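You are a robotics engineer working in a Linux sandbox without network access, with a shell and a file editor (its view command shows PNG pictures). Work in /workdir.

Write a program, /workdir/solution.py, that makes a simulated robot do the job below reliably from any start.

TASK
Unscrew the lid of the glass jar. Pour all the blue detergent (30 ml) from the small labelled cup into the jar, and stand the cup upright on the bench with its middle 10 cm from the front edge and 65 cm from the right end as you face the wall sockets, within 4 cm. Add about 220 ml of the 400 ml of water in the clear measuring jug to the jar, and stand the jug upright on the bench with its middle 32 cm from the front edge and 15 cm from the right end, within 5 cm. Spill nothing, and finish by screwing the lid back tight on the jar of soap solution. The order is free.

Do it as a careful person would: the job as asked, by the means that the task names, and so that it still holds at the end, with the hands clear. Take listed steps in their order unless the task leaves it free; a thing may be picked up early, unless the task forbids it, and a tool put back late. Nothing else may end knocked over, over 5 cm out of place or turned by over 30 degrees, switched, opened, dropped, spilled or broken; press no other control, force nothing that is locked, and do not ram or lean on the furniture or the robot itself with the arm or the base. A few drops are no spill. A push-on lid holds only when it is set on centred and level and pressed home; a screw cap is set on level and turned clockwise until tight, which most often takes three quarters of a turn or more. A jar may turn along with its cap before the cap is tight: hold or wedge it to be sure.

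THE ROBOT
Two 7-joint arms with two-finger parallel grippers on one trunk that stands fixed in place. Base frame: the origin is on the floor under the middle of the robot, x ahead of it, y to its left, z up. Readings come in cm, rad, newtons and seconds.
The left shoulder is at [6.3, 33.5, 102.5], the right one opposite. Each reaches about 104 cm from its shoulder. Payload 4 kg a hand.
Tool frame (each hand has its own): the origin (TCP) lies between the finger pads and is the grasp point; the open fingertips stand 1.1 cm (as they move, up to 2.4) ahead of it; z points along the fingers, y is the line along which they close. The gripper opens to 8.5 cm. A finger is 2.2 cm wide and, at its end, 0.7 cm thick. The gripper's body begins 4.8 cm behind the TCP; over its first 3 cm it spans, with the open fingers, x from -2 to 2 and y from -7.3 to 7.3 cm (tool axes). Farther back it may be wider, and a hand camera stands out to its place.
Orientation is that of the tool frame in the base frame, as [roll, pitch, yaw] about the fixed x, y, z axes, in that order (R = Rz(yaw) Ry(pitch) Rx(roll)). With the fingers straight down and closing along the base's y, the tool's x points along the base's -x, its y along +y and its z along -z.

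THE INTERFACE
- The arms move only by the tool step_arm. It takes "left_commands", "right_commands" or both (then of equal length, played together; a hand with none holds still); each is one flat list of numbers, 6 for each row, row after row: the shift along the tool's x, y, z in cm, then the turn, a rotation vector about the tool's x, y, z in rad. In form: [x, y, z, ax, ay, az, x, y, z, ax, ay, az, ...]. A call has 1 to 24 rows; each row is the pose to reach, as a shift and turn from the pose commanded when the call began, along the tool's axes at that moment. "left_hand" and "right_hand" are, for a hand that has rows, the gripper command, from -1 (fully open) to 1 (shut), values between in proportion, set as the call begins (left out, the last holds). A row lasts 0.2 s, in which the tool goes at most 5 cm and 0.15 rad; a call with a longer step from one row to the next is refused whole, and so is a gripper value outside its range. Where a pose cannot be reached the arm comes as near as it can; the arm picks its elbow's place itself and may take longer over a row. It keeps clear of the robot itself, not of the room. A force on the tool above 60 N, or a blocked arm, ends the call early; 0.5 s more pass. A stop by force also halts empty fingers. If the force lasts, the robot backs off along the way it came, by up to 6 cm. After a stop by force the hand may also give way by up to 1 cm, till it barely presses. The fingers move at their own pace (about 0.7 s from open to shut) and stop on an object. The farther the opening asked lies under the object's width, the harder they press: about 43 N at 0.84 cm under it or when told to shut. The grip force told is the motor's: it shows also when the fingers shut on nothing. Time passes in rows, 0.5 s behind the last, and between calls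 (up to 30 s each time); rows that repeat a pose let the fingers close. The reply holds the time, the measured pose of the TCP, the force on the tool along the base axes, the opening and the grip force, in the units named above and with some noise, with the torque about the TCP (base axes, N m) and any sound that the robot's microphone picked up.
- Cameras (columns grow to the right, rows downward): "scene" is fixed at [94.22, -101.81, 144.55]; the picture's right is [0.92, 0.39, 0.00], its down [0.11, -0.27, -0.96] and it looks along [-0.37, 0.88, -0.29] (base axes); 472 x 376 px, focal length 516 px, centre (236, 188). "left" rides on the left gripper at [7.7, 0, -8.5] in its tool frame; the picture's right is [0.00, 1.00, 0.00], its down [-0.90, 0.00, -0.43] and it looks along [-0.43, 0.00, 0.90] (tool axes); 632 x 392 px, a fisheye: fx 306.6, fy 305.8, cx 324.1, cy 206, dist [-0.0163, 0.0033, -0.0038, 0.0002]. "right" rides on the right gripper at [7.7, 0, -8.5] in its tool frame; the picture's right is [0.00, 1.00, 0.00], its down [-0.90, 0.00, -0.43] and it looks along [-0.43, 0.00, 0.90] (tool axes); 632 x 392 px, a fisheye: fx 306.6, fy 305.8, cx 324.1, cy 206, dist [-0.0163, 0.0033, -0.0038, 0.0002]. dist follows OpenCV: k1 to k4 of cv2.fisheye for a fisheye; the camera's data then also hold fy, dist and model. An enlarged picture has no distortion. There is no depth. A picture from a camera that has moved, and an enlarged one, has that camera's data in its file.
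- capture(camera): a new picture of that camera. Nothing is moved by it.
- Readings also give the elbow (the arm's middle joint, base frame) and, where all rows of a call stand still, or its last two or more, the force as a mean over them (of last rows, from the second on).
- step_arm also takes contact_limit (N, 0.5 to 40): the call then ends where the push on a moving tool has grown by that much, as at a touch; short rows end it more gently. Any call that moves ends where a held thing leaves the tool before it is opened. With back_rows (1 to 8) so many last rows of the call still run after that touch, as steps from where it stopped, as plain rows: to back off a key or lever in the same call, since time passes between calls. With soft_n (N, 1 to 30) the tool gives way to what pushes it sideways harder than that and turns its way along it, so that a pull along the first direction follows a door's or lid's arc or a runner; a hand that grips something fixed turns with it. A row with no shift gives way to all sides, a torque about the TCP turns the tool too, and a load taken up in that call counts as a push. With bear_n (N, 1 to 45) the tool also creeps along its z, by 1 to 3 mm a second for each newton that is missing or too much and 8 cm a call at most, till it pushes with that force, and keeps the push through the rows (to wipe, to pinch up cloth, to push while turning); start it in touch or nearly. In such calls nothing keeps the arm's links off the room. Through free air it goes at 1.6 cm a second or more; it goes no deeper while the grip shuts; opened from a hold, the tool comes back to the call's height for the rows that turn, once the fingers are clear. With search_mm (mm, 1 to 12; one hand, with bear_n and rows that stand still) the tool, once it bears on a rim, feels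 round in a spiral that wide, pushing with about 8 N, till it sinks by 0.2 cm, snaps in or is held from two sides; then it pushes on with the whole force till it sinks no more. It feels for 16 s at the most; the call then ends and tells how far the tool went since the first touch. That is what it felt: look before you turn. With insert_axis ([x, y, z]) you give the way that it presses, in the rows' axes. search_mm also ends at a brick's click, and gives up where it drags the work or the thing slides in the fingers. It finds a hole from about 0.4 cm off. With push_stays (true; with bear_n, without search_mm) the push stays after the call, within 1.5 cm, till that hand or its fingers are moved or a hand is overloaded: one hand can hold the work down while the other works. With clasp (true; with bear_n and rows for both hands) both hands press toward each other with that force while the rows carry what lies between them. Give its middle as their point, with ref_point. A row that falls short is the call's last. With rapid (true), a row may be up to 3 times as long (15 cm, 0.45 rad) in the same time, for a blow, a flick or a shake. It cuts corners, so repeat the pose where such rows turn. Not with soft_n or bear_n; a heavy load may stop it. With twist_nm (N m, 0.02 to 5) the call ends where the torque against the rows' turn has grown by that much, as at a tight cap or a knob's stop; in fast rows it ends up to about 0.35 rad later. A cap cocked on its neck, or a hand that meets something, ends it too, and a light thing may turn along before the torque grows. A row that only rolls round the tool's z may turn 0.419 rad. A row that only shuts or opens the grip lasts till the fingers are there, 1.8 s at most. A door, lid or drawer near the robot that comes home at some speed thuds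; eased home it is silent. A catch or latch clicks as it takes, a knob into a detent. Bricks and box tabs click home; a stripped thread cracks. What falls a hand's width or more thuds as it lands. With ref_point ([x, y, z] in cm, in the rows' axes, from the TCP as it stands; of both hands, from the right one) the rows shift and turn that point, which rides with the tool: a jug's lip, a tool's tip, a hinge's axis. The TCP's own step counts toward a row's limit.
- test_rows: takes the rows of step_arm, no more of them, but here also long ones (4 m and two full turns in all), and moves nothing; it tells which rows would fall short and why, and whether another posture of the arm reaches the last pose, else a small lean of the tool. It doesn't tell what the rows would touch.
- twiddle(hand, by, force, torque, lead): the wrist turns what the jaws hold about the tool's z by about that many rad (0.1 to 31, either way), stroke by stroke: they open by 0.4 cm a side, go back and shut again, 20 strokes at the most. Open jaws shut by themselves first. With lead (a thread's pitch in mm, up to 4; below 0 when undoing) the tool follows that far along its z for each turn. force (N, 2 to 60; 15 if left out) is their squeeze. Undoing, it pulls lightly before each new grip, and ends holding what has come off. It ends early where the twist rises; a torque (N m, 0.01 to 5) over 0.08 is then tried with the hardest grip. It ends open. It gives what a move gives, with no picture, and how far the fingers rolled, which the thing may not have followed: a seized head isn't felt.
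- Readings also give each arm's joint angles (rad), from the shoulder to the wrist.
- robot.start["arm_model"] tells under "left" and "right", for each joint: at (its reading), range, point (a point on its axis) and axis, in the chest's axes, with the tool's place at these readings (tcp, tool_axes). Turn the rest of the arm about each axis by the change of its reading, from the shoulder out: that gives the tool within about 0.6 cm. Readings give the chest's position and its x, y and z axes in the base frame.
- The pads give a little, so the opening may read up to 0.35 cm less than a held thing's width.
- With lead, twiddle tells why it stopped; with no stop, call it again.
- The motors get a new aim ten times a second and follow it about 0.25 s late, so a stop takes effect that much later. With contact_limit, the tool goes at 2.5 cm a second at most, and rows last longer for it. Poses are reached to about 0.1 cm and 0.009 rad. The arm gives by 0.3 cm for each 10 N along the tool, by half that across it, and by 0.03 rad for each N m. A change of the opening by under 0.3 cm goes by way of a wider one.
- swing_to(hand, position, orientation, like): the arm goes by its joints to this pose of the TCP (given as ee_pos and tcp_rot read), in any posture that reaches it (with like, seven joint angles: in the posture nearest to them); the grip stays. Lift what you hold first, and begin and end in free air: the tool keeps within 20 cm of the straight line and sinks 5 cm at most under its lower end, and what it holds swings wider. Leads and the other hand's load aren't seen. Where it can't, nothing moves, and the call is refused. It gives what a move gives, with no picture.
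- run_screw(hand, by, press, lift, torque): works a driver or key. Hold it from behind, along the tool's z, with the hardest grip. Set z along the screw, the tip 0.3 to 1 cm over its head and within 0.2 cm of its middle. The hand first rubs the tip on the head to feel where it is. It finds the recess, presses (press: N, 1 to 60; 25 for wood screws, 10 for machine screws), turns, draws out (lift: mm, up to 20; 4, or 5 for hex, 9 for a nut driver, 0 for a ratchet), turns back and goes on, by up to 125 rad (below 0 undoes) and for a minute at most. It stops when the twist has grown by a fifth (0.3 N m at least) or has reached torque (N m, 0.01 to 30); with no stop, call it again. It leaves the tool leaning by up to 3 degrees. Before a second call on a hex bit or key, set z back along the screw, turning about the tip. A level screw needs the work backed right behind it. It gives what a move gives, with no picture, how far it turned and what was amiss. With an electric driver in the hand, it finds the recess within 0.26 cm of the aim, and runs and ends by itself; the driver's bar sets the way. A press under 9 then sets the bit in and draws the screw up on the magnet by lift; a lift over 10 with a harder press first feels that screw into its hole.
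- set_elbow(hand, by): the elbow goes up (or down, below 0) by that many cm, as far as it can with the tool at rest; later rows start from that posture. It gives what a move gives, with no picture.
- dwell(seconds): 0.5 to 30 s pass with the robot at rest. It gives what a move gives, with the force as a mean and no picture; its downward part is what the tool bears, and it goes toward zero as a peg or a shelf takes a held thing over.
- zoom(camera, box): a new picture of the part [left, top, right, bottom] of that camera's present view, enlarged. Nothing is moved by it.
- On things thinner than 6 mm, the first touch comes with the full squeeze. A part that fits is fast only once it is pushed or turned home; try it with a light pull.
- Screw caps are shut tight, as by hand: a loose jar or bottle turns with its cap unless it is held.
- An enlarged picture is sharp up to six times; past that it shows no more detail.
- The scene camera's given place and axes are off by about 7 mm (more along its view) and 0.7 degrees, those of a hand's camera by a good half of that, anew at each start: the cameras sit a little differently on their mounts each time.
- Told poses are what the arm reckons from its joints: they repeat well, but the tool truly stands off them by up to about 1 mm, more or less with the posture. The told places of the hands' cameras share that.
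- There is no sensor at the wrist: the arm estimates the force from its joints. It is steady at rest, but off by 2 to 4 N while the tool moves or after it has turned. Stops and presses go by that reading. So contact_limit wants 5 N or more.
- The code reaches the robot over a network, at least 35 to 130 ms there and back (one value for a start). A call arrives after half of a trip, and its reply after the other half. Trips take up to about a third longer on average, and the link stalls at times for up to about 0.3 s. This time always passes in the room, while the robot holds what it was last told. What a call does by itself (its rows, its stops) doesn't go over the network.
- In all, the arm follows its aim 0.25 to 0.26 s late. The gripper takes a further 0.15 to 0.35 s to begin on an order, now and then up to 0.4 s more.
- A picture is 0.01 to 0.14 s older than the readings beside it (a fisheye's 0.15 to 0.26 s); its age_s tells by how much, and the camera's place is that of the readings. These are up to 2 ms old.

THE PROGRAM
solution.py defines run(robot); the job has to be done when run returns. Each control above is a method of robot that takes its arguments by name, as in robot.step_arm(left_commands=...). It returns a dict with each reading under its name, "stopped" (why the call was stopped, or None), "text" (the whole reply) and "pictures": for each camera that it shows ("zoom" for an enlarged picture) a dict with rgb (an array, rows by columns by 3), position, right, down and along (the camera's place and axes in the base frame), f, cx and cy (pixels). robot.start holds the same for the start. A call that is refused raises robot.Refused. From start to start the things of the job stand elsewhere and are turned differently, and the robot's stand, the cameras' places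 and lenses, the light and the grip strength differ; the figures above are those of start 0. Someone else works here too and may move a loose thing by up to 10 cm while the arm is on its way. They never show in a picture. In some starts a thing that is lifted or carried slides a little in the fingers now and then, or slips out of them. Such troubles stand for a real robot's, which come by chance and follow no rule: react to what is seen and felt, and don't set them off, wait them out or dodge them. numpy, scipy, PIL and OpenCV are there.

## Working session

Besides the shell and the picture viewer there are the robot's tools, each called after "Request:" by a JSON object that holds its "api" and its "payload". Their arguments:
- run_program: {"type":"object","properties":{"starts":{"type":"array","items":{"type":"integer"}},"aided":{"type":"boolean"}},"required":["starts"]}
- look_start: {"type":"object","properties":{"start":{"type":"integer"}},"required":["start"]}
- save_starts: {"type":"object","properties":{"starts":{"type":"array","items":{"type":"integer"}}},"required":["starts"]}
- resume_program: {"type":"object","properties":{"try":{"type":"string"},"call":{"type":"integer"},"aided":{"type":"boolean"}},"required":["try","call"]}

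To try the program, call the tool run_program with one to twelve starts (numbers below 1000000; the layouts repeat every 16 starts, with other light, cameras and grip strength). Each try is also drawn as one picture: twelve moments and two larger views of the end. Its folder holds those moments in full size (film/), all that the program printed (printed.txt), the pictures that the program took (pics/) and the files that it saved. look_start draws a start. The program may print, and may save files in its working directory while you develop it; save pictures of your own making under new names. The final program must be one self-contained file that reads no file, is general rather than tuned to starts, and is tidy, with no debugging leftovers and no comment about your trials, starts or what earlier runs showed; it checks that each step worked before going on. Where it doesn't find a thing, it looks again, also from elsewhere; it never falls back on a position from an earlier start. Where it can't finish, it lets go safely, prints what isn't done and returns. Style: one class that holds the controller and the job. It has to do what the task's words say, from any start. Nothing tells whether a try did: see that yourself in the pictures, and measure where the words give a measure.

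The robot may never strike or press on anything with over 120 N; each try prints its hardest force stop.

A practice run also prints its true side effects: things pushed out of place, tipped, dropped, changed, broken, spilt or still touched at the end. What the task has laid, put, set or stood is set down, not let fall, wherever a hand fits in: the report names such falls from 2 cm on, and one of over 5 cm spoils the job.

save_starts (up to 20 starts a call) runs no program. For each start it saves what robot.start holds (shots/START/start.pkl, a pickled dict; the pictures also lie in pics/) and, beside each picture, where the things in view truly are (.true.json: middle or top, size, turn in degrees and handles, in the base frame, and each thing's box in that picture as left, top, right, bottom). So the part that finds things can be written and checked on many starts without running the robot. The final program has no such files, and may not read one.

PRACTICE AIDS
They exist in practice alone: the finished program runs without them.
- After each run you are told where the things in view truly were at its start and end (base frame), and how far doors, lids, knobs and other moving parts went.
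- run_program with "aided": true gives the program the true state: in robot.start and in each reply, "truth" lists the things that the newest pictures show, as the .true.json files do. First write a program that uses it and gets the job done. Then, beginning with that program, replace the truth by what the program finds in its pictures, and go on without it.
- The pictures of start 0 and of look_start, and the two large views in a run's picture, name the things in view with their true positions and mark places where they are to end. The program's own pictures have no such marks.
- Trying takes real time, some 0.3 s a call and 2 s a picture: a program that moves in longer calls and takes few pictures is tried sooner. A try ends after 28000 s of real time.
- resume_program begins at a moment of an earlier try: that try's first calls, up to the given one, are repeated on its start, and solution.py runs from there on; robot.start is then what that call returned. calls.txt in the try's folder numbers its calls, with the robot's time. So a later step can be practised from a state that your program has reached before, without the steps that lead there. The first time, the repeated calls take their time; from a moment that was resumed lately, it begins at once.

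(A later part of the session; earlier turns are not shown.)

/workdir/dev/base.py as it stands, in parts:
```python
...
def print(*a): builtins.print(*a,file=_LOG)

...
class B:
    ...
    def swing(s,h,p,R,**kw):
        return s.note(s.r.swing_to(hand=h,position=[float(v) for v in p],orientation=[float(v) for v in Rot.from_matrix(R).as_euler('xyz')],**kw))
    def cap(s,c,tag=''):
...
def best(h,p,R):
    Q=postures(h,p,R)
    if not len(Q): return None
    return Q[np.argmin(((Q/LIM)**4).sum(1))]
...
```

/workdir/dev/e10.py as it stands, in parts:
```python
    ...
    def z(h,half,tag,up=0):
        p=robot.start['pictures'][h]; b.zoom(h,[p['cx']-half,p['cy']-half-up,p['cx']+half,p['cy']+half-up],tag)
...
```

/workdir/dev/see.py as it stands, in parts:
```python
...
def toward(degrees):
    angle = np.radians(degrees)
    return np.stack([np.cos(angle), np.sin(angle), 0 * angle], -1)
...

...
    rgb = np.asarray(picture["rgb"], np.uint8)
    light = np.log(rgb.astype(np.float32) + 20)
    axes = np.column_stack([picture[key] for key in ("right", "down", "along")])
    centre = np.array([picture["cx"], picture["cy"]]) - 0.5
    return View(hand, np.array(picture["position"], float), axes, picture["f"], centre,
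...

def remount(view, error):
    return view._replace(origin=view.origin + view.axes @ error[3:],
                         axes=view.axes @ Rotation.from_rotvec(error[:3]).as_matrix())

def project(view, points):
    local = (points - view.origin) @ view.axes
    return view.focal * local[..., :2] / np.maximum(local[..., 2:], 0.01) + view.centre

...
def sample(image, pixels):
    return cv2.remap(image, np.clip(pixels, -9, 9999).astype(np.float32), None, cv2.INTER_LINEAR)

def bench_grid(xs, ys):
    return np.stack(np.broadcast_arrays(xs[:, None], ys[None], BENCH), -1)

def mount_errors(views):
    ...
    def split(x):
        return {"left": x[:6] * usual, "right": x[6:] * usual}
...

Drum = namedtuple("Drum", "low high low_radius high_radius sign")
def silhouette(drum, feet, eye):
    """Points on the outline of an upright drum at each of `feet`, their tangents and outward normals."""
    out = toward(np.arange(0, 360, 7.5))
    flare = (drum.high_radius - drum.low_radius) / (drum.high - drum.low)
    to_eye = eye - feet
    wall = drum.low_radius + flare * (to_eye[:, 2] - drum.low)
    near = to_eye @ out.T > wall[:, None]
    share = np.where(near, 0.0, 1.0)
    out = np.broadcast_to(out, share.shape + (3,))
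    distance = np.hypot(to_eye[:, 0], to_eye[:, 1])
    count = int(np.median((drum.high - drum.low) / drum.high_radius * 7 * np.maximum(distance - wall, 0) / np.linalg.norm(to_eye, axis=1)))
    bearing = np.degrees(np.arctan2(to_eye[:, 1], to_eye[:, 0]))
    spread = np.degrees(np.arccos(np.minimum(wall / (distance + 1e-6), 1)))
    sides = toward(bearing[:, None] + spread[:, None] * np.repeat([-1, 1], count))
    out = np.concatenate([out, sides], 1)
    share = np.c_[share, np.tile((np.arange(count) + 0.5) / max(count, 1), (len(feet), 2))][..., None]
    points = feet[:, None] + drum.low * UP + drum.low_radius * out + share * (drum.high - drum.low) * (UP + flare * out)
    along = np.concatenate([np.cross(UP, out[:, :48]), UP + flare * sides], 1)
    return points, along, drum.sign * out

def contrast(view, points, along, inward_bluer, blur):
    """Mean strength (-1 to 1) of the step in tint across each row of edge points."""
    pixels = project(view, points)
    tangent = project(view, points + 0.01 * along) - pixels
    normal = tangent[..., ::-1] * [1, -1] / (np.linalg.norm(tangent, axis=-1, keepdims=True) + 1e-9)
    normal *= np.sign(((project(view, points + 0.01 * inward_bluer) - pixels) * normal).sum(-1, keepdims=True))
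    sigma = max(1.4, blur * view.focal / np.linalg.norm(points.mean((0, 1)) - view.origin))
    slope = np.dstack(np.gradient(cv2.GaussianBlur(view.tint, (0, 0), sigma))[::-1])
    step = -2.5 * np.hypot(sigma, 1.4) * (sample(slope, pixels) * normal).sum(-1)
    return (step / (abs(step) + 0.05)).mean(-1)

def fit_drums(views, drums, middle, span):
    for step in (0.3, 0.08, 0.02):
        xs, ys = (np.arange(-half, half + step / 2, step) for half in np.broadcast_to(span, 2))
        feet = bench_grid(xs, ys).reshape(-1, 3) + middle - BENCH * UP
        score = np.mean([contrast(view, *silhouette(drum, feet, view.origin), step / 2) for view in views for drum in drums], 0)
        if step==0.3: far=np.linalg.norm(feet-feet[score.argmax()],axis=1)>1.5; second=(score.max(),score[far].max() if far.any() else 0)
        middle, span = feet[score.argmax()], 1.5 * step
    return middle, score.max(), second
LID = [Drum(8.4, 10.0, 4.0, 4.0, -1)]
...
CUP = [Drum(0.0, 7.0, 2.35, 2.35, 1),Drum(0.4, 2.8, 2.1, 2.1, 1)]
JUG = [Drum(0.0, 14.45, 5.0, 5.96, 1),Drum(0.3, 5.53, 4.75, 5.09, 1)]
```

View /workdir/dev/m.png

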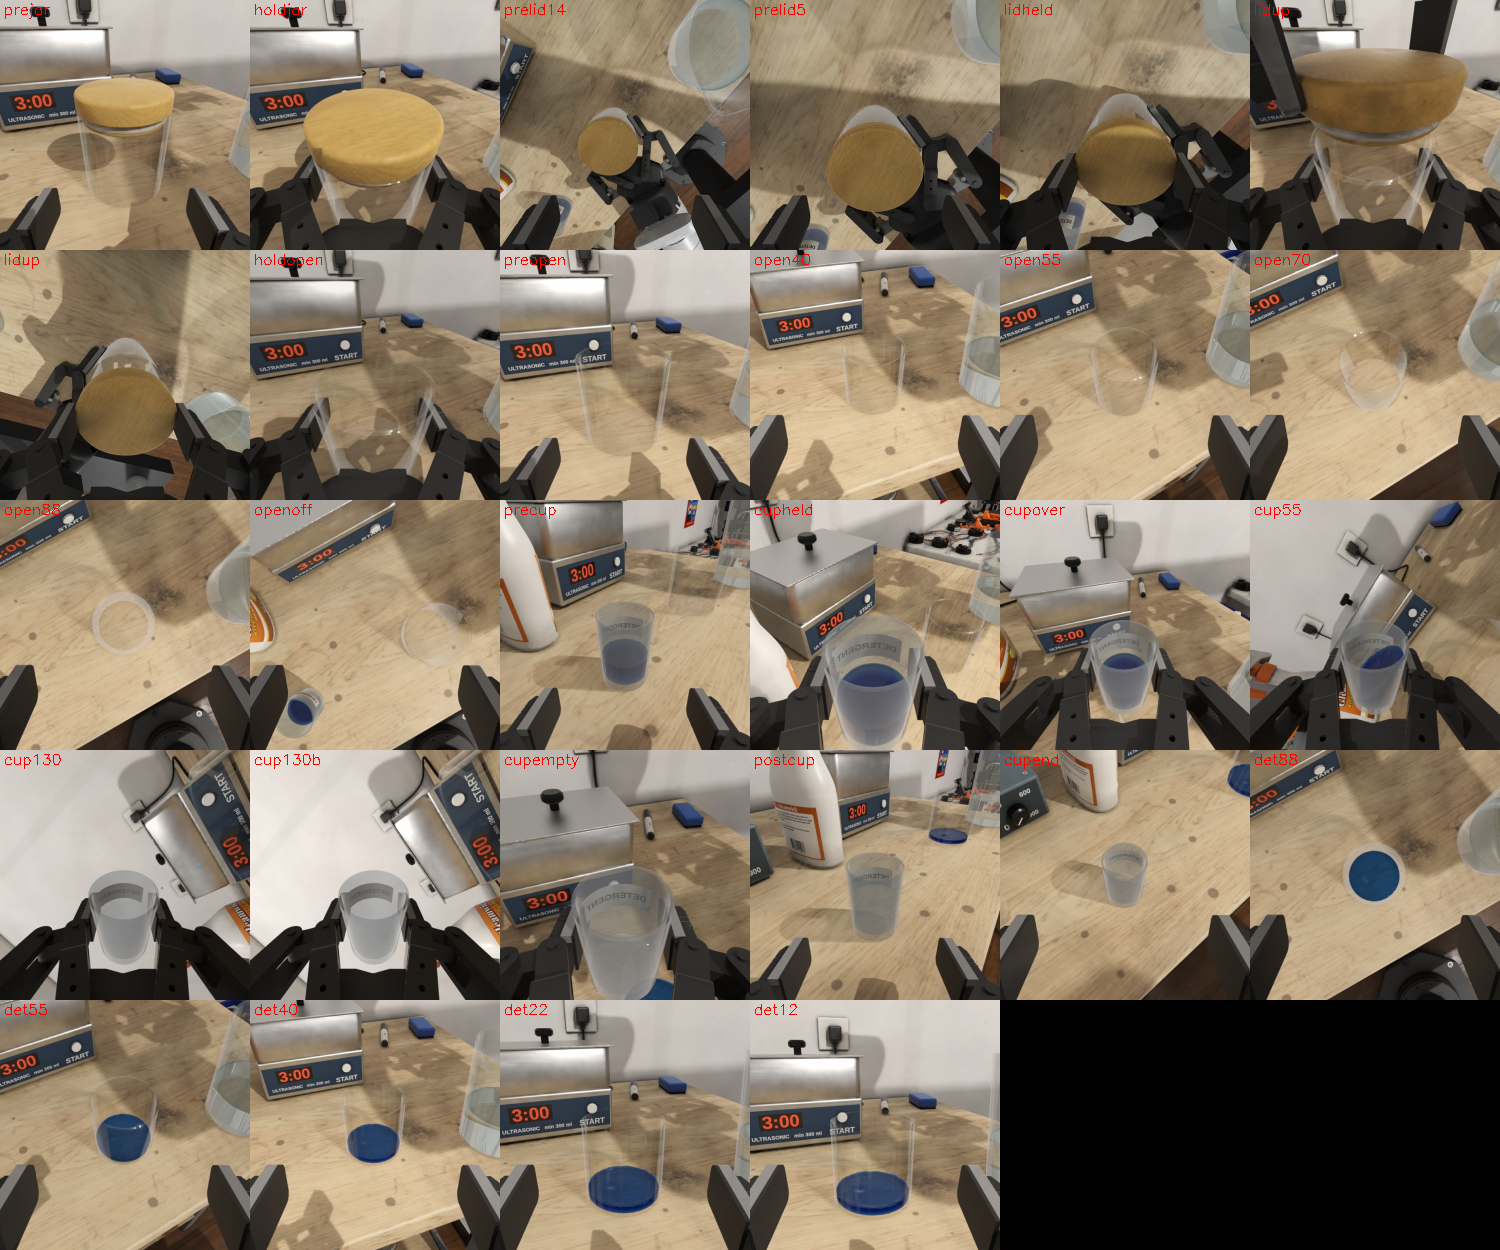

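```bash
cd /workdir/dev; cat > v4.py <<'E'
from see import *
import pickle,time
D={}
for s in (105,115):
    S=pickle.load(open(f'../runs/017_start{s}/shots.pkl','rb')); V={};T={};TT={}
    for t,c,r in S:
        V[t,c]=make_view(c,r['pictures']['zoom'])
        for x in r['truth']: T[x['name']]=x
        TT[t,c]=dict(T)
    E=mount_errors([v for k,v in V.items() if k[0][0]=='s'])
    D[s]=({k:remount(v,E[v.hand]) for k,v in V.items()},TT)
pickle.dump(D,open('D2.pkl','wb'))
rows=[]
for s in (105,115):
    S=pickle.load(open(f'../runs/017_start{s}/shots.pkl','rb'))
    rows.append(np.hstack([r['pictures']['zoom']['rgb'][166:466,196:436,::-1] for t,c,r in S if t[:3]=='det']))
for s in (105,115):
    rows.append(np.hstack([cv2.cvtColor(np.clip((cv2.GaussianBlur(v.tint,(0,0),1)-np.median(v.tint))*500+110,0,255).astype(np.uint8),cv2.COLOR_GRAY2BGR)[166:466,(196+140*('off' in k[0])):][:,:240] for k,v in D[s][0].items() if k[0][:4]=='open']))
cv2.imwrite('m.png',np.vstack(rows))
E
python3 v4.py | sed 's/.*)\]//'
```

```text
 0.027 [-0.4 -0.2  0.5  0.6  0.7 -1.4  0.9 -0.2  0.4  0.7  0.  -1.6]
 0.029 [ 1.2  0.5 -0.4  0.   0.8 -2.2 -0.9  0.9  0.1 -0.4 -0.8 -1.1]
```

View /workdir/dev/m.png

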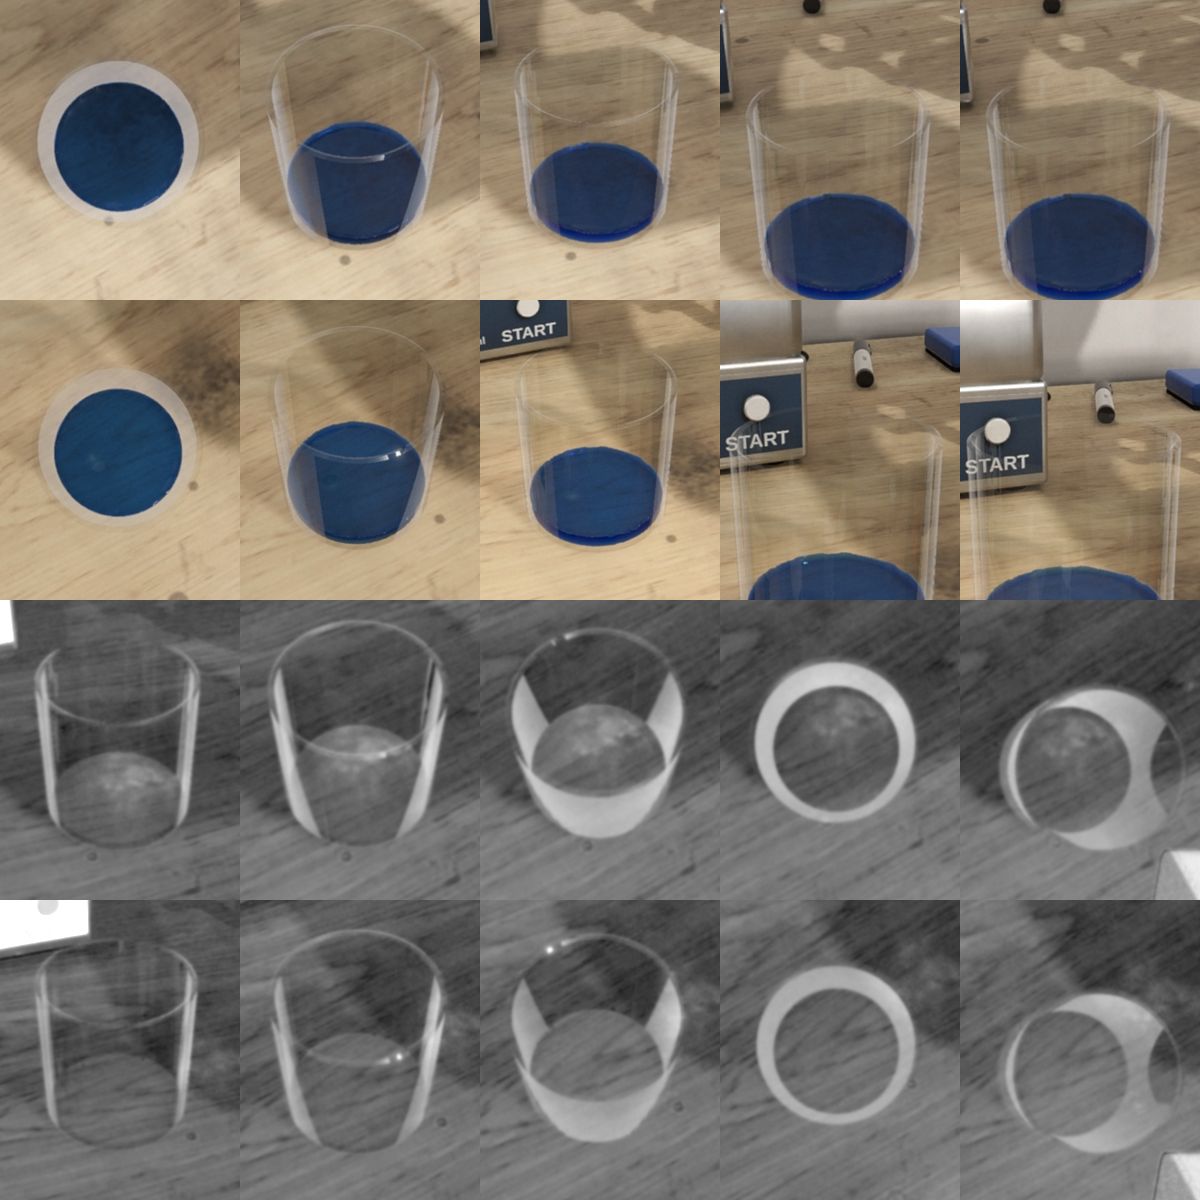

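```bash
cd /workdir/dev; python3 - <<'E'
s=open('see.py').read()
s=s.replace('"low high low_radius high_radius sign")','"low high low_radius high_radius sign sheen",defaults=(1,1))')
s=s.replace('''    return points, along, drum.sign * out
''','''    sight = eye - points
    shows = abs((sight * out).sum(-1)) <= drum.sheen * np.linalg.norm(sight, axis=-1)
    return points, along, drum.sign * out * shows[..., None]
''')
s=s.replace("return (step / (abs(step) + 0.05)).mean(-1)","return (step / (abs(step) + 0.05)).sum(-1) / inward_bluer.any(-1).sum(-1).clip(1)")
open('see.py','w').write(s)
E
cat > v5.py <<'E'
from see import *
import pickle,time
from scipy.optimize import minimize
np.set_printoptions(precision=2,suppress=True,linewidth=200)
D=pickle.load(open('D2.pkl','rb'))
G=Drum(0.3,8.4,4,4,1,0.3); rim=[Drum(8.39,8.4,4,4),Drum(8.39,8.4,3.65,3.65,-1)]; fl=Drum(0.2,0.6,3.75,3.75,1)
def test(s,k,n,ms):
    V,TT=D[s]; c=np.array(TT[k][n]['centre']); c[2]=90; o=''
    for m in ms:
        p,sc,se=fit_drums([V[k]],m,c+[.13,.21,0],11 if 'pre' not in k[0] else 5); o+=f' | {(p-c)[:2]} {sc:.2f} {np.array(se)}'
    print(s,k[0],o)
def dims(s,keys,n,d,free):
    V,TT=D[s]; c=np.array(TT[keys[0]][n]['centre']); c[2]=90
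    def mk(x):
        q=np.array(d,float)
        for f,v in zip(free,x[2:]): q[f]+=v
        return Drum(*q)
    x=np.zeros(2+len(free))
    for bl in (0.15,0.05,0.0):
        o=minimize(lambda x:-np.mean([contrast(V[k],*silhouette(mk(x),(c+[x[0],x[1],0])[None],V[k].origin),bl) for k in keys]),x,method='Nelder-Mead',options=dict(initial_simplex=np.vstack([x,x+0.1*np.eye(len(x))]),maxfev=130)); x=o.x
    print(s,n,x[:2],np.array(mk(x)),round(o.fun,2))
for s in D:
    for t in ('preopen','open40','open55','open70','open88','openoff'): test(s,(t,'left'),'coin jar',[[G],[G]+rim])
for s in D:
    dims(s,[('det%d'%p,'left') for p in (88,55,40,22)],'coin jar',Drum(0.6,1.3,3.7,3.7),[0,1,[2,3]])
    dims(s,[('prejar','left'),('prelid14','right'),('s3','left'),('s3','right')],'coin jar',LID[0],[0,1,[2,3]])
    dims(s,[('precup','left'),('s2','left'),('s3','left'),('s0','left')],'detergent cup',CUP[0],[0,1,2,3])
    dims(s,[('precup','left'),('s2','left'),('s3','left'),('s0','left')],'detergent cup',CUP[1],[0,1,2,3])
E
python3 v5.py
```

```text
105 preopen  | [-0.06 -0.06] 0.62 [0.59 0.38] | [-0.06 -0.04] 0.40 [0.35 0.13]
105 open40  | [-0.1  -0.06] 0.77 [0.73 0.39] | [ 0.   -0.12] 0.49 [0.43 0.21]
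105 open55  | [-0.06 -0.02] 0.69 [0.73 0.29] | [0.06 0.  ] 0.47 [0.46 0.14]
105 open70  | [ 0.   -0.02] 0.55 [0.62 0.2 ] | [0.12 0.12] 0.28 [0.28 0.11]
105 open88  | [-0.22  0.26] 0.33 [0.41 0.17] | [-0.32 -0.34] 0.14 [0.17 0.11]
105 openoff  | [-0.02  0.  ] 0.42 [0.5  0.22] | [-0.12  0.34] 0.20 [0.22 0.11]
115 preopen  | [-0.12 -0.06] 0.56 [0.52 0.4 ] | [4.84 4.  ] 0.19 [0.24 0.23]
115 open40  | [-0.02 -0.12] 0.69 [0.65 0.41] | [-0.02 -0.08] 0.46 [0.38 0.22]
115 open55  | [-0.1  -0.12] 0.56 [0.59 0.35] | [-0.06 -0.04] 0.39 [0.4  0.18]
115 open70  | [ 0.08 -0.04] 0.48 [0.52 0.21] | [0.06 0.02] 0.26 [0.23 0.12]
115 open88  | [-0.42 -0.3 ] 0.34 [0.38 0.19] | [-0.16  0.3 ] 0.17 [0.18 0.1 ]
115 openoff  | [-0.34 -0.5 ] 0.34 [0.37 0.25] | [-0.46  0.08] 0.16 [0.17 0.1 ]
105 coin jar [-0.06 -0.04] [0.51 1.19 3.69 3.69 1.   1.  ] -0.91
105 coin jar [ 0.06 -0.14] [ 8.35  9.72  4.    4.   -1.    1.  ] -0.8
105 detergent cup [-0.07 -0.01] [0.14 6.98 2.29 2.41 1.   1.  ] -0.72
105 detergent cup [-0.09  0.04] [0.94 3.12 2.11 2.17 1.   1.  ] -0.81
115 coin jar [-0.09 -0.03] [0.53 1.27 3.65 3.65 1.   1.  ] -0.93
115 coin jar [-0.03 -0.05] [ 8.34  9.83  3.96  3.96 -1.    1.  ] -0.85
115 detergent cup [-0.09 -0.01] [0.15 7.04 2.27 2.37 1.   1.  ] -0.79
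115 detergent cup [-0.12  0.01] [0.63 3.11 1.9  2.18 1.   1.  ] -0.83
```

```bash
cd /workdir/dev; cat > v6.py <<'E'
exec(open('v5.py').read().split('for s in D:')[0])
rows=[]
for s in D:
    V,TT=D[s]; c=np.array(TT['open40','left']['coin jar']['centre'])+[-.07,-.04,0]; c[2]=90
    S={(t,h):r['pictures']['zoom']['rgb'] for t,h,r in pickle.load(open(f'../runs/017_start{s}/shots.pkl','rb'))}
    row=[]
    for t in ('prejar','preopen','lidup'):
        v=V[t,'left']; d=c-v.origin; D_=np.hypot(d[0],d[1]); hd=np.degrees(np.arctan2(d[1],d[0])); side=toward(hd-90-np.degrees(np.arcsin(4/D_)))
        r=np.arange(1,5,0.0125); z=np.arange(13,5.5,-0.0125)
        im=sample(S[t,'left'],project(v,c+r[None,:,None]*side+z[:,None,None]*UP))
        for x in range(0,320,40):
            for y in range(0,600,40): cv2.circle(im,(x,y),2 if x%80==0 and y%80==0 else 1,(255,0,0),-1)
        row.append(im)
    rows+=row
    v=V['open88','left']; r=np.arange(2.6,4.4,0.1)
    print(np.round(sample(v.tint,project(v,c+8.4*UP+r[:,None,None]*toward(np.arange(0,360,5.))[None])).mean(1),2))
cv2.imwrite('m.png',np.hstack(rows[:3]+rows[5:])[...,::-1])
E
python3 v6.py
```

```text
[-0.27 -0.23 -0.2  -0.17 -0.15 -0.12 -0.09 -0.08 -0.09 -0.09 -0.09 -0.16 -0.25 -0.27 -0.28 -0.29 -0.28 -0.28]
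[-0.32 -0.29 -0.27 -0.25 -0.24 -0.22 -0.2  -0.18 -0.18 -0.18 -0.19 -0.25 -0.3  -0.32 -0.33 -0.33 -0.33 -0.33]
```

View /workdir/dev/m.png

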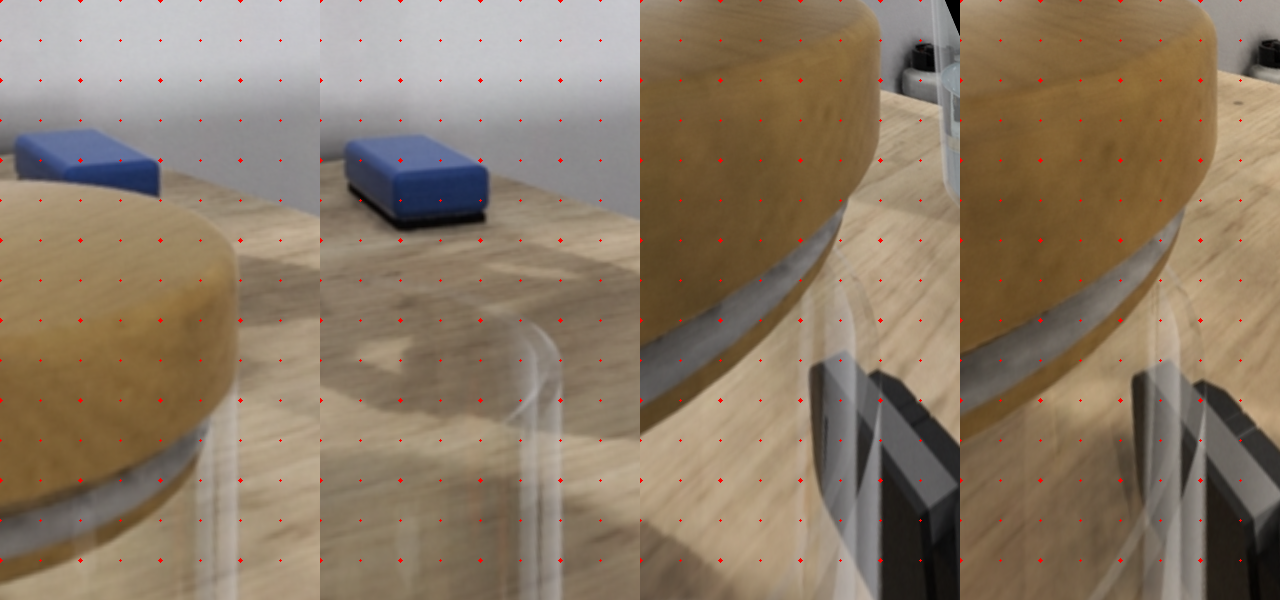

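```bash
cd /workdir/dev
grep -h "short" ../runs/015_start0/log.txt | cut -c1-700; cat >> see.py <<'E'

def fit_handle(view, foot):
    share = np.linspace(0, 1, 8)[:, None]
    edges = [((6.4, 1.08, 13.7), (9.0, 1.08, 13.7)), ((-6.8, 1.1, 14.45), (-5.0, 3.45, 14.45))]
    points, along, out = [], [], []
    for (start, end), side in itertools.product(np.array(edges), ([1, 1, 1], [1, -1, 1])):
        points += list((start + share * (end - start)) * side)
        along += [(end - start) * side] * len(share)
        out += [(0, side[1], 0)] * len(share)
    headings = np.arange(-180, 180, 0.5)
    turns = Rotation.from_euler("z", -headings[:, None], degrees=True).as_matrix()
    score = contrast(view, foot + np.array(points) @ turns, np.array(along) @ turns, np.array(out) @ turns, 0.1)
    return headings[score.argmax()], score.max(), score[abs((headings-headings[score.argmax()]+180)%360-180)>12].max()

def bench_corner(views):
    grid = bench_grid(np.arange(30, 85, 0.25), np.arange(-60, 20, 0.25))
    votes = 0
    for view in views:
        pixels = project(view, grid)
        grey, tint = sample(view.grey, pixels), sample(cv2.blur(view.tint, (3, 3)), pixels)
        warm = (grey > 90) & (tint < np.percentile(view.tint, 90) - 0.1)
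        if warm.any():
            votes = votes + ((abs(tint - np.median(tint[warm])) < 0.15) & (grey > 0.55 * np.median(grey[warm])))
    behind = ((votes >= 2) - 0.4)[::-1, ::-1].cumsum(0).cumsum(1)[::-1, ::-1]
    return grid.reshape(-1, 3)[behind.argmax()], votes
E
cat > v7.py <<'E'
from see import *
import pickle,time
np.set_printoptions(precision=2,suppress=True,linewidth=200)
D=pickle.load(open('D.pkl','rb')); D.update(pickle.load(open('D2.pkl','rb'))); ims=[]
for s,(V,T) in D.items():
    c,votes=bench_corner([v for k,v in V.items() if k[0][0]=='s']); ims.append(np.uint8(votes[::-1,::-1]*40)); o=''
    if s<104:
        J=T['measuring jug']; p,_,_=fit_drums([V['jug','right']],JUG,np.array(J['centre'][:2]+[90]),3); o=(J['yaw'],np.array(fit_handle(V['jug','right'],p)))
    else: T=T['s3','left']
    print(s,c-(np.array(T['spray bottle']['centre'])-[27,57.5,13.5]),o)
cv2.imwrite('m.png',np.vstack([np.hstack(ims[:5]),np.hstack(ims[5:])]))
E
python3 v7.py
```

```text
{'stopped': None, 'text': 'right hand would fall short: row 1 (row 1: joint 6, 7 at its end (1 is at the shoulder); short by 2.6 cm and 0.0 rad; another posture of the arm reaches the last pose)', 'right hand would fall short': 'row 1 (row 1: joint 6, 7 at its end (1 is at the shoulder); short by 2.6 cm and 0.0 rad; another posture of the arm reaches the last pose)', 'truth': [{'name': 'coin jar', 'centre': [58.1, -1.2, 94.2], 'size': [8.0, 8.0, 8.4], 'yaw': -48.0, 'tilt': 0, 'foot_top_z': [90.0, 98.4]}, {'name': 'detergent cup', 'centre': [58.0, 19.7, 93.5], 'size': [4.8, 4.7, 7.0], 'yaw': -85.0, 'tilt': 0, 'foot_top_z': [90.0, 97.0]}, {'name': 'measuring jug', 'centre': [51.7, -18.7, 97.2]
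96 [-0.5  0.5  0. ] (-166.0, array([-166.  ,    0.72,    0.22]))
97 [-2.5   0.25  0.  ] (170.0, array([170.5 ,   0.54,   0.23]))
98 [-6.    0.25  0.  ] (-27.0, array([-26.5 ,   0.73,   0.29]))
99 [-2.75  0.5   0.  ] (-75.0, array([-76.  ,   0.7 ,   0.22]))
100 [-2.75  0.    0.  ] (-27.0, array([-26.5 ,   0.58,   0.26]))
101 [-6.  0.  0.] (-98.0, array([-98.  ,   0.69,   0.23]))
102 [-3.   -0.25  0.  ] (-113.0, array([-113.5 ,    0.69,    0.24]))
103 [-5.75  0.25  0.  ] (-88.0, array([-89.  ,   0.56,   0.33]))
105 [-4.  0.  0.] 
115 [-4.  0.  0.] 
```

View /workdir/dev/m.png

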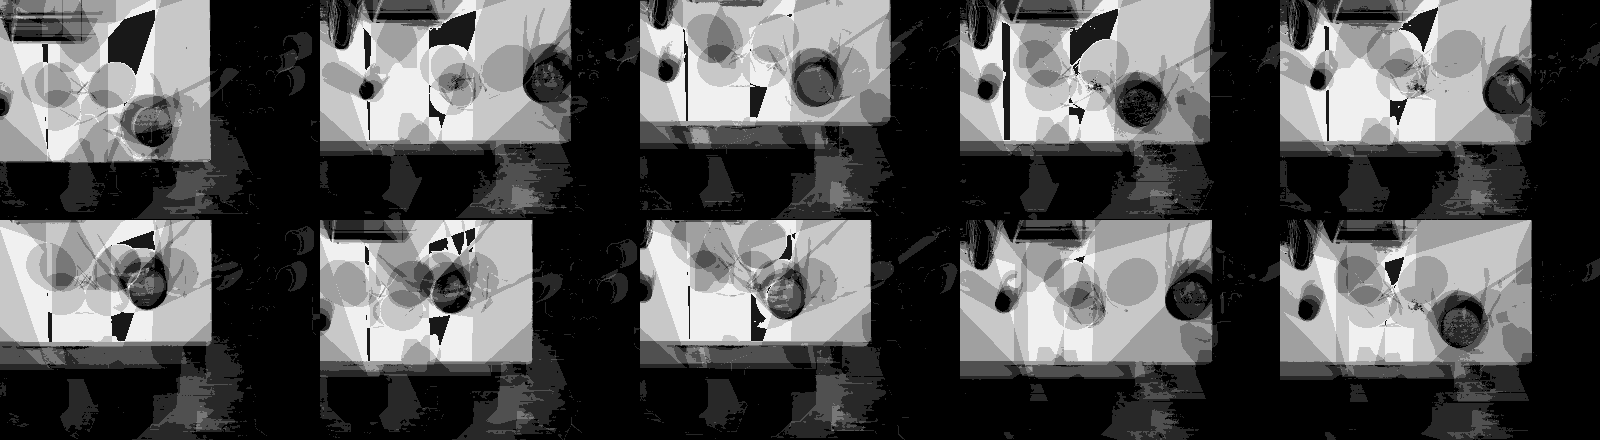

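```bash
cd /workdir/dev; cat > core.py <<'E'
"""Make a soap solution in a jar: open it, pour in the detergent and the water, and shut it again.

Lengths are in cm and angles in degrees. Poses are 4 x 4 matrices in the robot's base frame; the
pose of a thing has its origin in the middle of its foot, and the jug's x axis points to its handle.
"""
import itertools
from collections import namedtuple

import cv2
import numpy as np
from scipy.optimize import least_squares
from scipy.spatial.transform import Rotation

UP = np.array([0.0, 0.0, 1.0])
inverse = np.linalg.inv


# ---------------------------------------------------------------------------------------- geometry

def toward(heading):
    """The level unit vector(s) of a heading."""
    angle = np.radians(heading)
    return np.stack([np.cos(angle), np.sin(angle), 0 * angle], -1)


def bearing(vector):
    return np.degrees(np.arctan2(vector[..., 1], vector[..., 0]))


def foot(pose):
    return pose[:3, 3]


def apart(one, other):
    """The level distance between two poses."""
    return np.linalg.norm(one[:2, 3] - other[:2, 3])


def frame(position=(0, 0, 0), heading=0, tip=0, roll=0):
    pose = np.eye(4)
    pose[:3, :3] = Rotation.from_euler("ZYZ", [heading, tip, roll], degrees=True).as_matrix()
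    pose[:3, 3] = position
    return pose


def tool(position, heading, pitch, roll=0):
    """A tool pose with the fingers along `heading`, `pitch` below level, and the camera on top."""
    return frame(position, heading, 90 + pitch, 180 + roll)


def raised(pose, height):
    return frame(height * UP) @ pose


def backed(pose, distance):
    """A level tool pose drawn back along its heading."""
    return frame(-distance * toward(bearing(pose[:3, 2]))) @ pose


def offset(start, end):
    """The shift and rotation vector from one pose to another, in the axes of the first."""
    change = inverse(start) @ end
    return np.r_[foot(change), Rotation.from_matrix(change[:3, :3]).as_rotvec()]


def between(start, end, count):
    change, poses = offset(start, end), np.tile(np.eye(4), (count, 1, 1))
    shares = np.arange(1, count + 1)[:, None] / count
    poses[:, :3, 3] = shares * change[:3]
    poses[:, :3, :3] = Rotation.from_rotvec(shares * change[3:]).as_matrix()
    return list(start @ poses)


def strides(start, end, stride, turn):
    change = offset(start, end)
    return int(max(np.linalg.norm(change[:3]) / stride, np.degrees(np.linalg.norm(change[3:])) / turn)) + 1


def path(waypoints, stride=3.0, turn=12.0):
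    """The poses from the first waypoint on through the others, in steps of limited size."""
    return [waypoints[0]] + [pose for start, end in zip(waypoints, waypoints[1:])
                             for pose in between(start, end, strides(start, end, stride, turn))]


def nearest_first(low, high, step, liked):
    return sorted(range(low, high + 1, step), key=lambda value: abs(value - liked))


# ------------------------------------------------------------------------------ the robot's build

SIDE = {"left": 1, "right": -1}
OTHER = {"left": "right", "right": "left"}
SHOULDER = {hand: np.array([6.2, 33.3 * side, 102.5]) for hand, side in SIDE.items()}
UPPER_ARM, FOREARM, HAND_LENGTH = 42.1, 31.4, 31.0
WRIST_RANGE = (25.5, 73.0)          # usable distance from shoulder to wrist
WRIST_LIMITS = (2.3, 2.0, 3.0)      # usable range of the three wrist joints, rad
CAMERA, CAMERA_DIP = np.array([7.7, 0, -8.5]), 25.5
OPEN = 8.5
STEEP, LEVEL = 70, 5                # pitch of the two resting poses
REST_JOINTS = {STEEP: (0, 0.05, 0, 1.37, 0, 1.37, 0), LEVEL: (0, -0.32, 0, 2.46, 0, -0.48, 0)}


def resting(hand, pitch):
    return tool((50, 35 * SIDE[hand], 120), 0, pitch)


def viewpoint(target, heading, dip, distance):
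    """The tool pose at which the hand's camera looks at `target`, `dip` below level."""
    axes = tool((0, 0, 0), heading, dip - CAMERA_DIP)
    return frame(target - distance * tool((0, 0, 0), heading, dip)[:3, 2] - axes[:3, :3] @ CAMERA) @ axes


def hand_balls(opening):
    """Balls (x, y, z, radius) in the tool frame that cover the hand and its camera."""
    half, tip = opening / 2, np.interp(opening, (0, 4.7, OPEN), (2.4, 2.2, 1.1))
    balls = [(0, 0, -8, 3.8), (*CAMERA, 3), (5, 0, -13, 3), (-4, 0, -12.5, 2.8)]
    balls += [(0, 0, -back, 4.6) for back in (12, 17, 22, 27, 31)]
    for side in (1, -1):
        balls += [(x, side * (half + 0.4), tip - back, 0.6) for x in (-0.6, 0.6) for back in (0.5, 2.5)]
        balls += [(0, side * (half + 1.5), tip - 5.1, 1.8), (0, side * (4.8 + half / 4), -7.5, 1.8)]
    return np.array(balls)


def reach_margin(hand, poses):
    """How far inside its reach the arm stays at these poses; 0.1 rad of a joint counts as 1.5 cm."""
    fingers = poses[:, None, :3, 2]
    line = poses[:, None, :3, 3] - HAND_LENGTH * fingers - SHOULDER[hand]
    length = np.linalg.norm(line, axis=-1, keepdims=True)
    margin = min(length.min() - WRIST_RANGE[0], WRIST_RANGE[1] - length.max())
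    if margin < 0:
        return margin
    line = line / length
    above = UP - line[..., 2:] * line
    above /= np.linalg.norm(above, axis=-1, keepdims=True)
    swivel = np.radians(np.arange(0, 71, 10))[:, None]
    elbow_side = np.cos(swivel) * above + np.sin(swivel) * SIDE[hand] * np.cross(above, line)
    cosine = (FOREARM ** 2 + length ** 2 - UPPER_ARM ** 2) / (2 * FOREARM * length)
    forearm = cosine * line - np.sqrt(1 - cosine ** 2) * elbow_side
    elbow_axis, wrist_axis = np.cross(elbow_side, line), np.cross(forearm, fingers)
    wrist_axis /= np.linalg.norm(wrist_axis, axis=-1, keepdims=True) + 1e-9
    cosines = np.stack([(elbow_axis * wrist_axis).sum(-1), (forearm * fingers).sum(-1),
                        -(wrist_axis * poses[:, None, :3, 1]).sum(-1)], -1)
    joints = np.arccos(np.clip([cosines, cosines * (-1, 1, -1)], -1, 1))
    return min(margin, 15 * (WRIST_LIMITS - joints).min(-1).max((0, 2)).min())


# ----------------------------------------------------------------------- the bench and its things

BENCH = 90.0
CUP_GOAL, JUG_GOAL = (10, 65, 0), (32, 15, 0)       # from the bench's front right corner
DETERGENT_ML, WATER_ML = 30, 220

# Boxes, from the same corner, that hold the apparatus along the back of the bench.
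APPARATUS = np.array([[(27.5, 31.5, 0), (43, 50.5, 16)], [(33, 39, 0), (37, 43, 18)],
                      [(21, 54, 0), (33, 61, 27.5)], [(25, 65, 0), (48, 84, 15)]])

# A drum is an upright, round part of a thing. `sign` tells whether it looks bluer (1) or yellower
# (-1) than what is behind it; clear glass shows only where it is seen more edge-on than `sheen`.
Drum = namedtuple("Drum", "low high low_radius high_radius sign sheen", defaults=(1, 1))
JAR_FLOOR, JAR_BORE, JAR_HEIGHT, LID_SEAT = 0.52, 3.68, 8.4, 7.4
ML_PER_CM = np.pi * JAR_BORE ** 2
LOOKS = {
    "lid": [Drum(0.95, 2.4, 4.0, 4.0, -1)],
    "shut jar": [Drum(8.35, 9.8, 4.0, 4.0, -1)],
    "open jar": [Drum(0.3, JAR_HEIGHT, 4.0, 4.0, 1, 0.3)],
    "full cup": [Drum(0.15, 7.0, 2.28, 2.39), Drum(0.8, 3.1, 2.0, 2.17)],
    "empty cup": [Drum(0.15, 7.0, 2.28, 2.39)],
    "full jug": [Drum(0.0, 14.45, 5.0, 6.0), Drum(0.3, 5.53, 4.75, 5.09)],
    "used jug": [Drum(0.0, 14.45, 5.0, 6.0)],
}

# The room that each thing takes up: cylinders as (shift along its x, radius, height).
BULK = {"jar": [(0, 4, 10)], "lid": [(0, 4, 2.6)], "cup": [(0, 2.4, 7)],
        "jug": [(0, 6, 14.5), (-5, 2.2, 14.5), (8.4, 1.7, 14)]}
HANDLE_HEIGHT = 13.2
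HOOK = tool((7.0, -0.3, HANDLE_HEIGHT), 90, 0, 90)      # fingers above and below the handle's top
HOOK_ENTRY = frame((0.35, 0, 0)) @ HOOK
LID_GRIP_HEIGHT = 2.45
CUP_LIP, JUG_LIP = np.array([-2.35, 0, 7.0]), np.array([-7.0, 0, 14.45])
FIRST_TILT, ML_PER_DEGREE = 62.0, 17.5


def hull(name):
    """Points (x, y, z, 0) on the surface of a thing, in its own frame."""
    return np.array([(*((shift, 0, z) + radius * out), 0) for shift, radius, height in BULK[name]
                     for z in np.linspace(0, height, 4) for out in toward(np.arange(0, 360, 30))])


def tipped(jar, heading, lip, back, height, tilt):
    """A vessel tilted over the jar from the side `heading`, its lip `back` from the jar's axis."""
    return frame(foot(jar) + back * toward(heading) + height * UP, heading, -tilt) @ frame(-lip)


def cup_pouring(jar, heading, tilt):
    return tipped(jar, heading, CUP_LIP, 0.7, np.interp(tilt, (0, 60), (19, 13.2)), tilt)


def jug_pouring(jar, heading, tilt):
    height = np.interp(tilt, (0, 35, 46, 55, 60), (19, 14.3, 12.2, 10.8, 10.5))
    return tipped(jar, heading, JUG_LIP, np.interp(tilt, (0, 46), (4.3, 0.8)), height, tilt)


# ------------------------------------------------------------------------------------------ seeing

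# `tint` is log(blue / red): it tells glass, liquid and the lid from the bench, in light and shade.
View = namedtuple("View", "hand origin axes focal centre grey tint")


def make_view(hand, picture):
    rgb = np.asarray(picture["rgb"], np.uint8)
    light = np.log(rgb.astype(np.float32) + 20)
    axes = np.column_stack([picture[key] for key in ("right", "down", "along")])
    return View(hand, np.array(picture["position"], float), axes, picture["f"],
                np.array([picture["cx"], picture["cy"]]) - 0.5,
                cv2.cvtColor(rgb, cv2.COLOR_RGB2GRAY), light[..., 2] - light[..., 0])


def remount(view, error):
    """Correct a view for how its camera really sits: a rotation vector and a shift."""
    return view._replace(origin=view.origin + view.axes @ error[3:],
                         axes=view.axes @ Rotation.from_rotvec(error[:3]).as_matrix())


def project(view, points):
    local = (points - view.origin) @ view.axes
    return view.focal * local[..., :2] / np.maximum(local[..., 2:], 0.01) + view.centre


def on_bench(view, pixels):
    rays = np.c_[(pixels - view.centre) / view.focal, np.ones(len(pixels))] @ view.axes.T
    return view.origin + rays * (BENCH - view.origin[2]) / rays[:, 2:]


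def sample(image, pixels):
    return cv2.remap(image, np.clip(pixels, -9, 9999).astype(np.float32), None, cv2.INTER_LINEAR)


def grid(xs, ys, z):
    return np.stack(np.broadcast_arrays(xs[:, None], ys[None], z), -1)


def mount_errors(views):
    """The errors of the cameras' mounts with which the bench's grain agrees between the views."""
    step = 0.07
    bench = grid(np.arange(40, 100, step), np.arange(-50, 50, step), BENCH)
    sift, marks, pairs = cv2.SIFT_create(2500, contrastThreshold=0.008), [], []
    for view in views:
        flat = sample(view.grey, project(view, bench))
        spots, looks = sift.detectAndCompute(flat, cv2.erode(np.uint8(flat > 0), np.ones((15, 15))))
        marks.append(([bench[0, 0] + step * np.array([*spot.pt[::-1], 0]) for spot in spots], looks))
    for i, j in itertools.combinations(range(len(views)), 2):
        (here, these), (there, those) = marks[i], marks[j]
        matches = cv2.BFMatcher().knnMatch(these, those, k=2) if min(len(here), len(there)) > 8 else []
        same = [(here[best.queryIdx], there[best.trainIdx]) for best, second in matches
                if best.distance < 0.75 * second.distance]
        same = np.array([pair for pair in same if np.linalg.norm(pair[0] - pair[1]) < 3.5])
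        if len(same) > 8:
            pairs.append((i, j, project(views[i], same[:, 0]), project(views[j], same[:, 1])))

    def errors(scaled):
        return dict(zip(SIDE, scaled.reshape(2, 6) * np.repeat([0.005, 0.35], 3)))

    def gaps(scaled):
        seen = [remount(view, errors(scaled)[view.hand]) for view in views]
        return np.concatenate([0.03 * scaled] + [(on_bench(seen[i], a) - on_bench(seen[j], b))[:, :2].ravel()
                                                 for i, j, a, b in pairs])

    rough = least_squares(gaps, np.zeros(12), loss="soft_l1", f_scale=0.05)
    return errors(least_squares(gaps, rough.x, loss="cauchy", f_scale=0.05).x)


def bench_corner(views):
    """The bench's front right corner, where its wood begins most sharply, and that sharpness."""
    xs, ys = np.arange(35, 75, 0.25), np.arange(-60, 10, 0.25)
    votes = np.zeros((len(xs), len(ys)))
    for view in views:
        pixels = project(view, grid(xs, ys, BENCH))
        grey, tint = sample(view.grey, pixels), sample(cv2.blur(view.tint, (3, 3)), pixels)
        wood = (grey > 0.6 * np.percentile(view.grey, 90)) & (tint < np.percentile(view.tint, 90) - 0.1)
        if wood.any():
            votes += (abs(tint - np.median(tint[wood])) < 0.15) & (grey > 0.55 * np.median(grey[wood]))
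    ahead = (votes[4:] - votes[:-4]).mean(1)
    leftward = (votes[ahead.argmax():, 4:] - votes[ahead.argmax():, :-4]).mean(0)
    leftward -= votes[ahead.argmax():, :-4].mean(0)
    return np.array([xs[ahead.argmax() + 2], ys[leftward.argmax() + 2], BENCH]), min(ahead.max(), leftward.max())


def silhouette(drum, feet, eye):
    """For a drum on each of `feet`: points of its outline, their tangents and their yellower sides."""
    ring = toward(np.arange(0, 360, 7.5))
    height, to_eye = drum.high - drum.low, eye - feet
    flare = (drum.high_radius - drum.low_radius) / height
    wall = drum.low_radius + flare * (to_eye[:, 2:] - drum.low)
    distance = np.linalg.norm(to_eye[:, :2], axis=1, keepdims=True) + 1e-6
    side_on = np.median(np.maximum(distance - wall, 0) / np.linalg.norm(to_eye, axis=1, keepdims=True))
    count = int(7 * side_on * height / drum.high_radius)
    spread = np.degrees(np.arccos(np.minimum(wall / distance, 1)))
    sides = toward(bearing(to_eye)[:, None] + spread * np.repeat([-1, 1], count))
    rings = np.broadcast_to(ring, (len(feet), *ring.shape))
    out = np.concatenate([rings, sides], 1)
    share = np.c_[to_eye @ ring.T <= wall, np.tile((np.arange(count) + 0.5) / max(count, 1), (len(feet), 2))]
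    points = feet[:, None] + drum.low * UP + drum.low_radius * out + share[..., None] * height * (UP + flare * out)
    shows = abs(((eye - points) * out).sum(-1)) <= drum.sheen * np.linalg.norm(eye - points, axis=-1)
    return points, np.concatenate([np.cross(UP, rings), UP + flare * sides], 1), drum.sign * out * shows[..., None]


def contrast(view, points, tangents, yellower, blur):
    """How well (-1 to 1) each row of outline points lies on a step in tint."""
    pixels = project(view, points)
    across = (project(view, points + 0.01 * tangents) - pixels)[..., ::-1] * (1, -1)
    across /= np.linalg.norm(across, axis=-1, keepdims=True) + 1e-9
    across *= np.sign(((project(view, points + 0.01 * yellower) - pixels) * across).sum(-1, keepdims=True))
    sigma = max(1.4, blur * view.focal / np.linalg.norm(points.mean((0, 1)) - view.origin))
    slope = np.dstack(np.gradient(cv2.GaussianBlur(view.tint, (0, 0), sigma))[::-1])
    step = -2.5 * np.hypot(sigma, 1.4) * (sample(slope, pixels) * across).sum(-1)
    return (step / (abs(step) + 0.05)).sum(-1) / yellower.any(-1).sum(-1).clip(1)


def fit_drums(views, drums, middle, span):
    """Where within `span` of `middle` a thing made of these drums fits the views best, and how well."""
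    for step in (0.3, 0.08, 0.02):
        xs, ys = (np.arange(-half, half + step / 2, step) for half in np.broadcast_to(span, 2))
        feet = middle + grid(xs, ys, 0).reshape(-1, 3)
        score = np.mean([contrast(view, *silhouette(drum, feet, view.origin), max(step / 2, 0.06))
                         for view in views for drum in drums], 0)
        middle, span = feet[score.argmax()], 1.5 * step
    return middle, score.max()


def fit_handle(view, middle):
    """The heading of the jug's handle, from the sides of handle and spout seen from above."""
    edges = np.array([((6.4, 1.08, 13.7), (9.0, 1.08, 13.7)), ((-6.8, 1.1, 14.45), (-5.0, 3.45, 14.45))])
    outline = np.array([np.array([start + share * (end - start), end - start, (0, 1, 0)]) * (1, side, 1)
                        for start, end in edges for side in (1, -1) for share in np.linspace(0, 1, 8)])
    headings = np.arange(-180, 180, 0.5)
    turns = Rotation.from_euler("z", -headings[:, None], degrees=True).as_matrix()
    points, tangents, yellower = (outline[:, part] @ turns for part in range(3))
    score = contrast(view, middle + points, tangents, yellower, 0.1)
    return headings[score.argmax()], score.max()


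def fit_level(view, middle):
    """The height of the blue liquid in the jar at `middle`, from the far edge of its surface."""
    levels = np.arange(JAR_FLOOR, JAR_HEIGHT, 0.02)
    out = np.tile(toward(bearing(middle - view.origin) + np.arange(-70, 71, 5)), (len(levels), 1, 1))
    points = middle + JAR_BORE * out + levels[:, None, None] * UP
    inside, outside = (sample(view.tint, project(view, points + gap * (out + UP))) for gap in (-0.08, 0.08))
    step = np.clip(inside - outside, -1, 1).mean(-1)
    return levels[step.argmax()], step.max()
E
cat > v8.py <<'E'
from core import *
import pickle,time,see
np.set_printoptions(precision=2,suppress=True,linewidth=200)
D=pickle.load(open('D.pkl','rb')); D.update(pickle.load(open('D2.pkl','rb'))); ims=[]
for s,(V,T) in D.items():
    c,q=bench_corner([v for k,v in V.items() if k[0][0]=='s']); o=''
    if s<104:
        J=T['measuring jug']; p,_=fit_drums([V['jug','right']],LOOKS['full jug'],np.array(J['centre'][:2]+[90]),3); o=(J['yaw'],np.array(fit_handle(V['jug','right'],p)))
    else:
        T=T['s3','left']; p,_=fit_drums([V['det40','left']],[Drum(.52,1.23,3.68,3.68)],np.array(T['coin jar']['centre'][:2]+[90]),3); o=np.array(fit_level(V['det40','left'],p))
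    print(s,c-(np.array(T['spray bottle']['centre'])-[27,57.5,13.5]),round(q,2),o)
import base
for h,p,hd,pi in (('left',(50,35,120),0,70),('left',(50,35,120),0,5),('left',(62,-7,95),-20,10),('right',(62,-7,100),-60,90),('right',(48,-22,120),180,90),('left',(58,19,94),-55,15)):
    T=tool(p,hd,pi); print(abs(T[:3,:3]-base.frame(hd,pi)).max().round(3),base.best(h,np.array(p,float),T[:3,:3]),reach_margin(h,T[None]))
print(HOOK)
E
python3 v8.py
```

```text
96 [-0.5  0.5  0. ] 2.11 (-166.0, array([-166. ,    0.7]))
97 [-0.75  0.25  0.  ] 1.67 (170.0, array([170.5 ,   0.53]))
98 [-0.5  0.5  0. ] 1.45 (-27.0, array([-26.5 ,   0.73]))
99 [-0.75  0.25  0.  ] 2.18 (-75.0, array([-76. ,   0.7]))
100 [-1.  0.  0.] 1.58 (-27.0, array([-26.5 ,   0.59]))
101 [-0.5   0.25  0.  ] 1.36 (-98.0, array([-98.  ,   0.69]))
102 [-0.75  0.    0.  ] 1.71 (-113.0, array([-113.5 ,    0.69]))
103 [-1.25  0.25  0.  ] 1.45 (-88.0, array([-89.  ,   0.56]))
105 [-1.   -0.25  0.  ] 1.65 [1.18 0.79]
115 [-1.   -0.25  0.  ] 1.76 [1.18 0.85]
0.0 [-0.05  0.05  0.    1.37 -0.02  1.37  0.05] 9.468233061891988
0.0 None -1.4609139370219602
0.0 [ 1.15  0.9   0.45  2.01 -0.48 -0.98 -0.18] 12.828926789279107
0.0 [ 0.52  0.81  0.22  0.79 -0.16  1.55 -1.41] 5.04722227899731
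0.0 [-0.26  0.42 -0.97  0.98  0.36  1.89  2.59] 2.251627251632743
0.0 [-0.77  0.9  -0.69  2.15  1.35 -0.75 -0.08] 10.607322860463107
[[ 1.   0.   0.   7. ]
 [-0.   0.   1.  -0.3]
 [ 0.  -1.   0.  13.2]
 [ 0.   0.   0.   1. ]]
```

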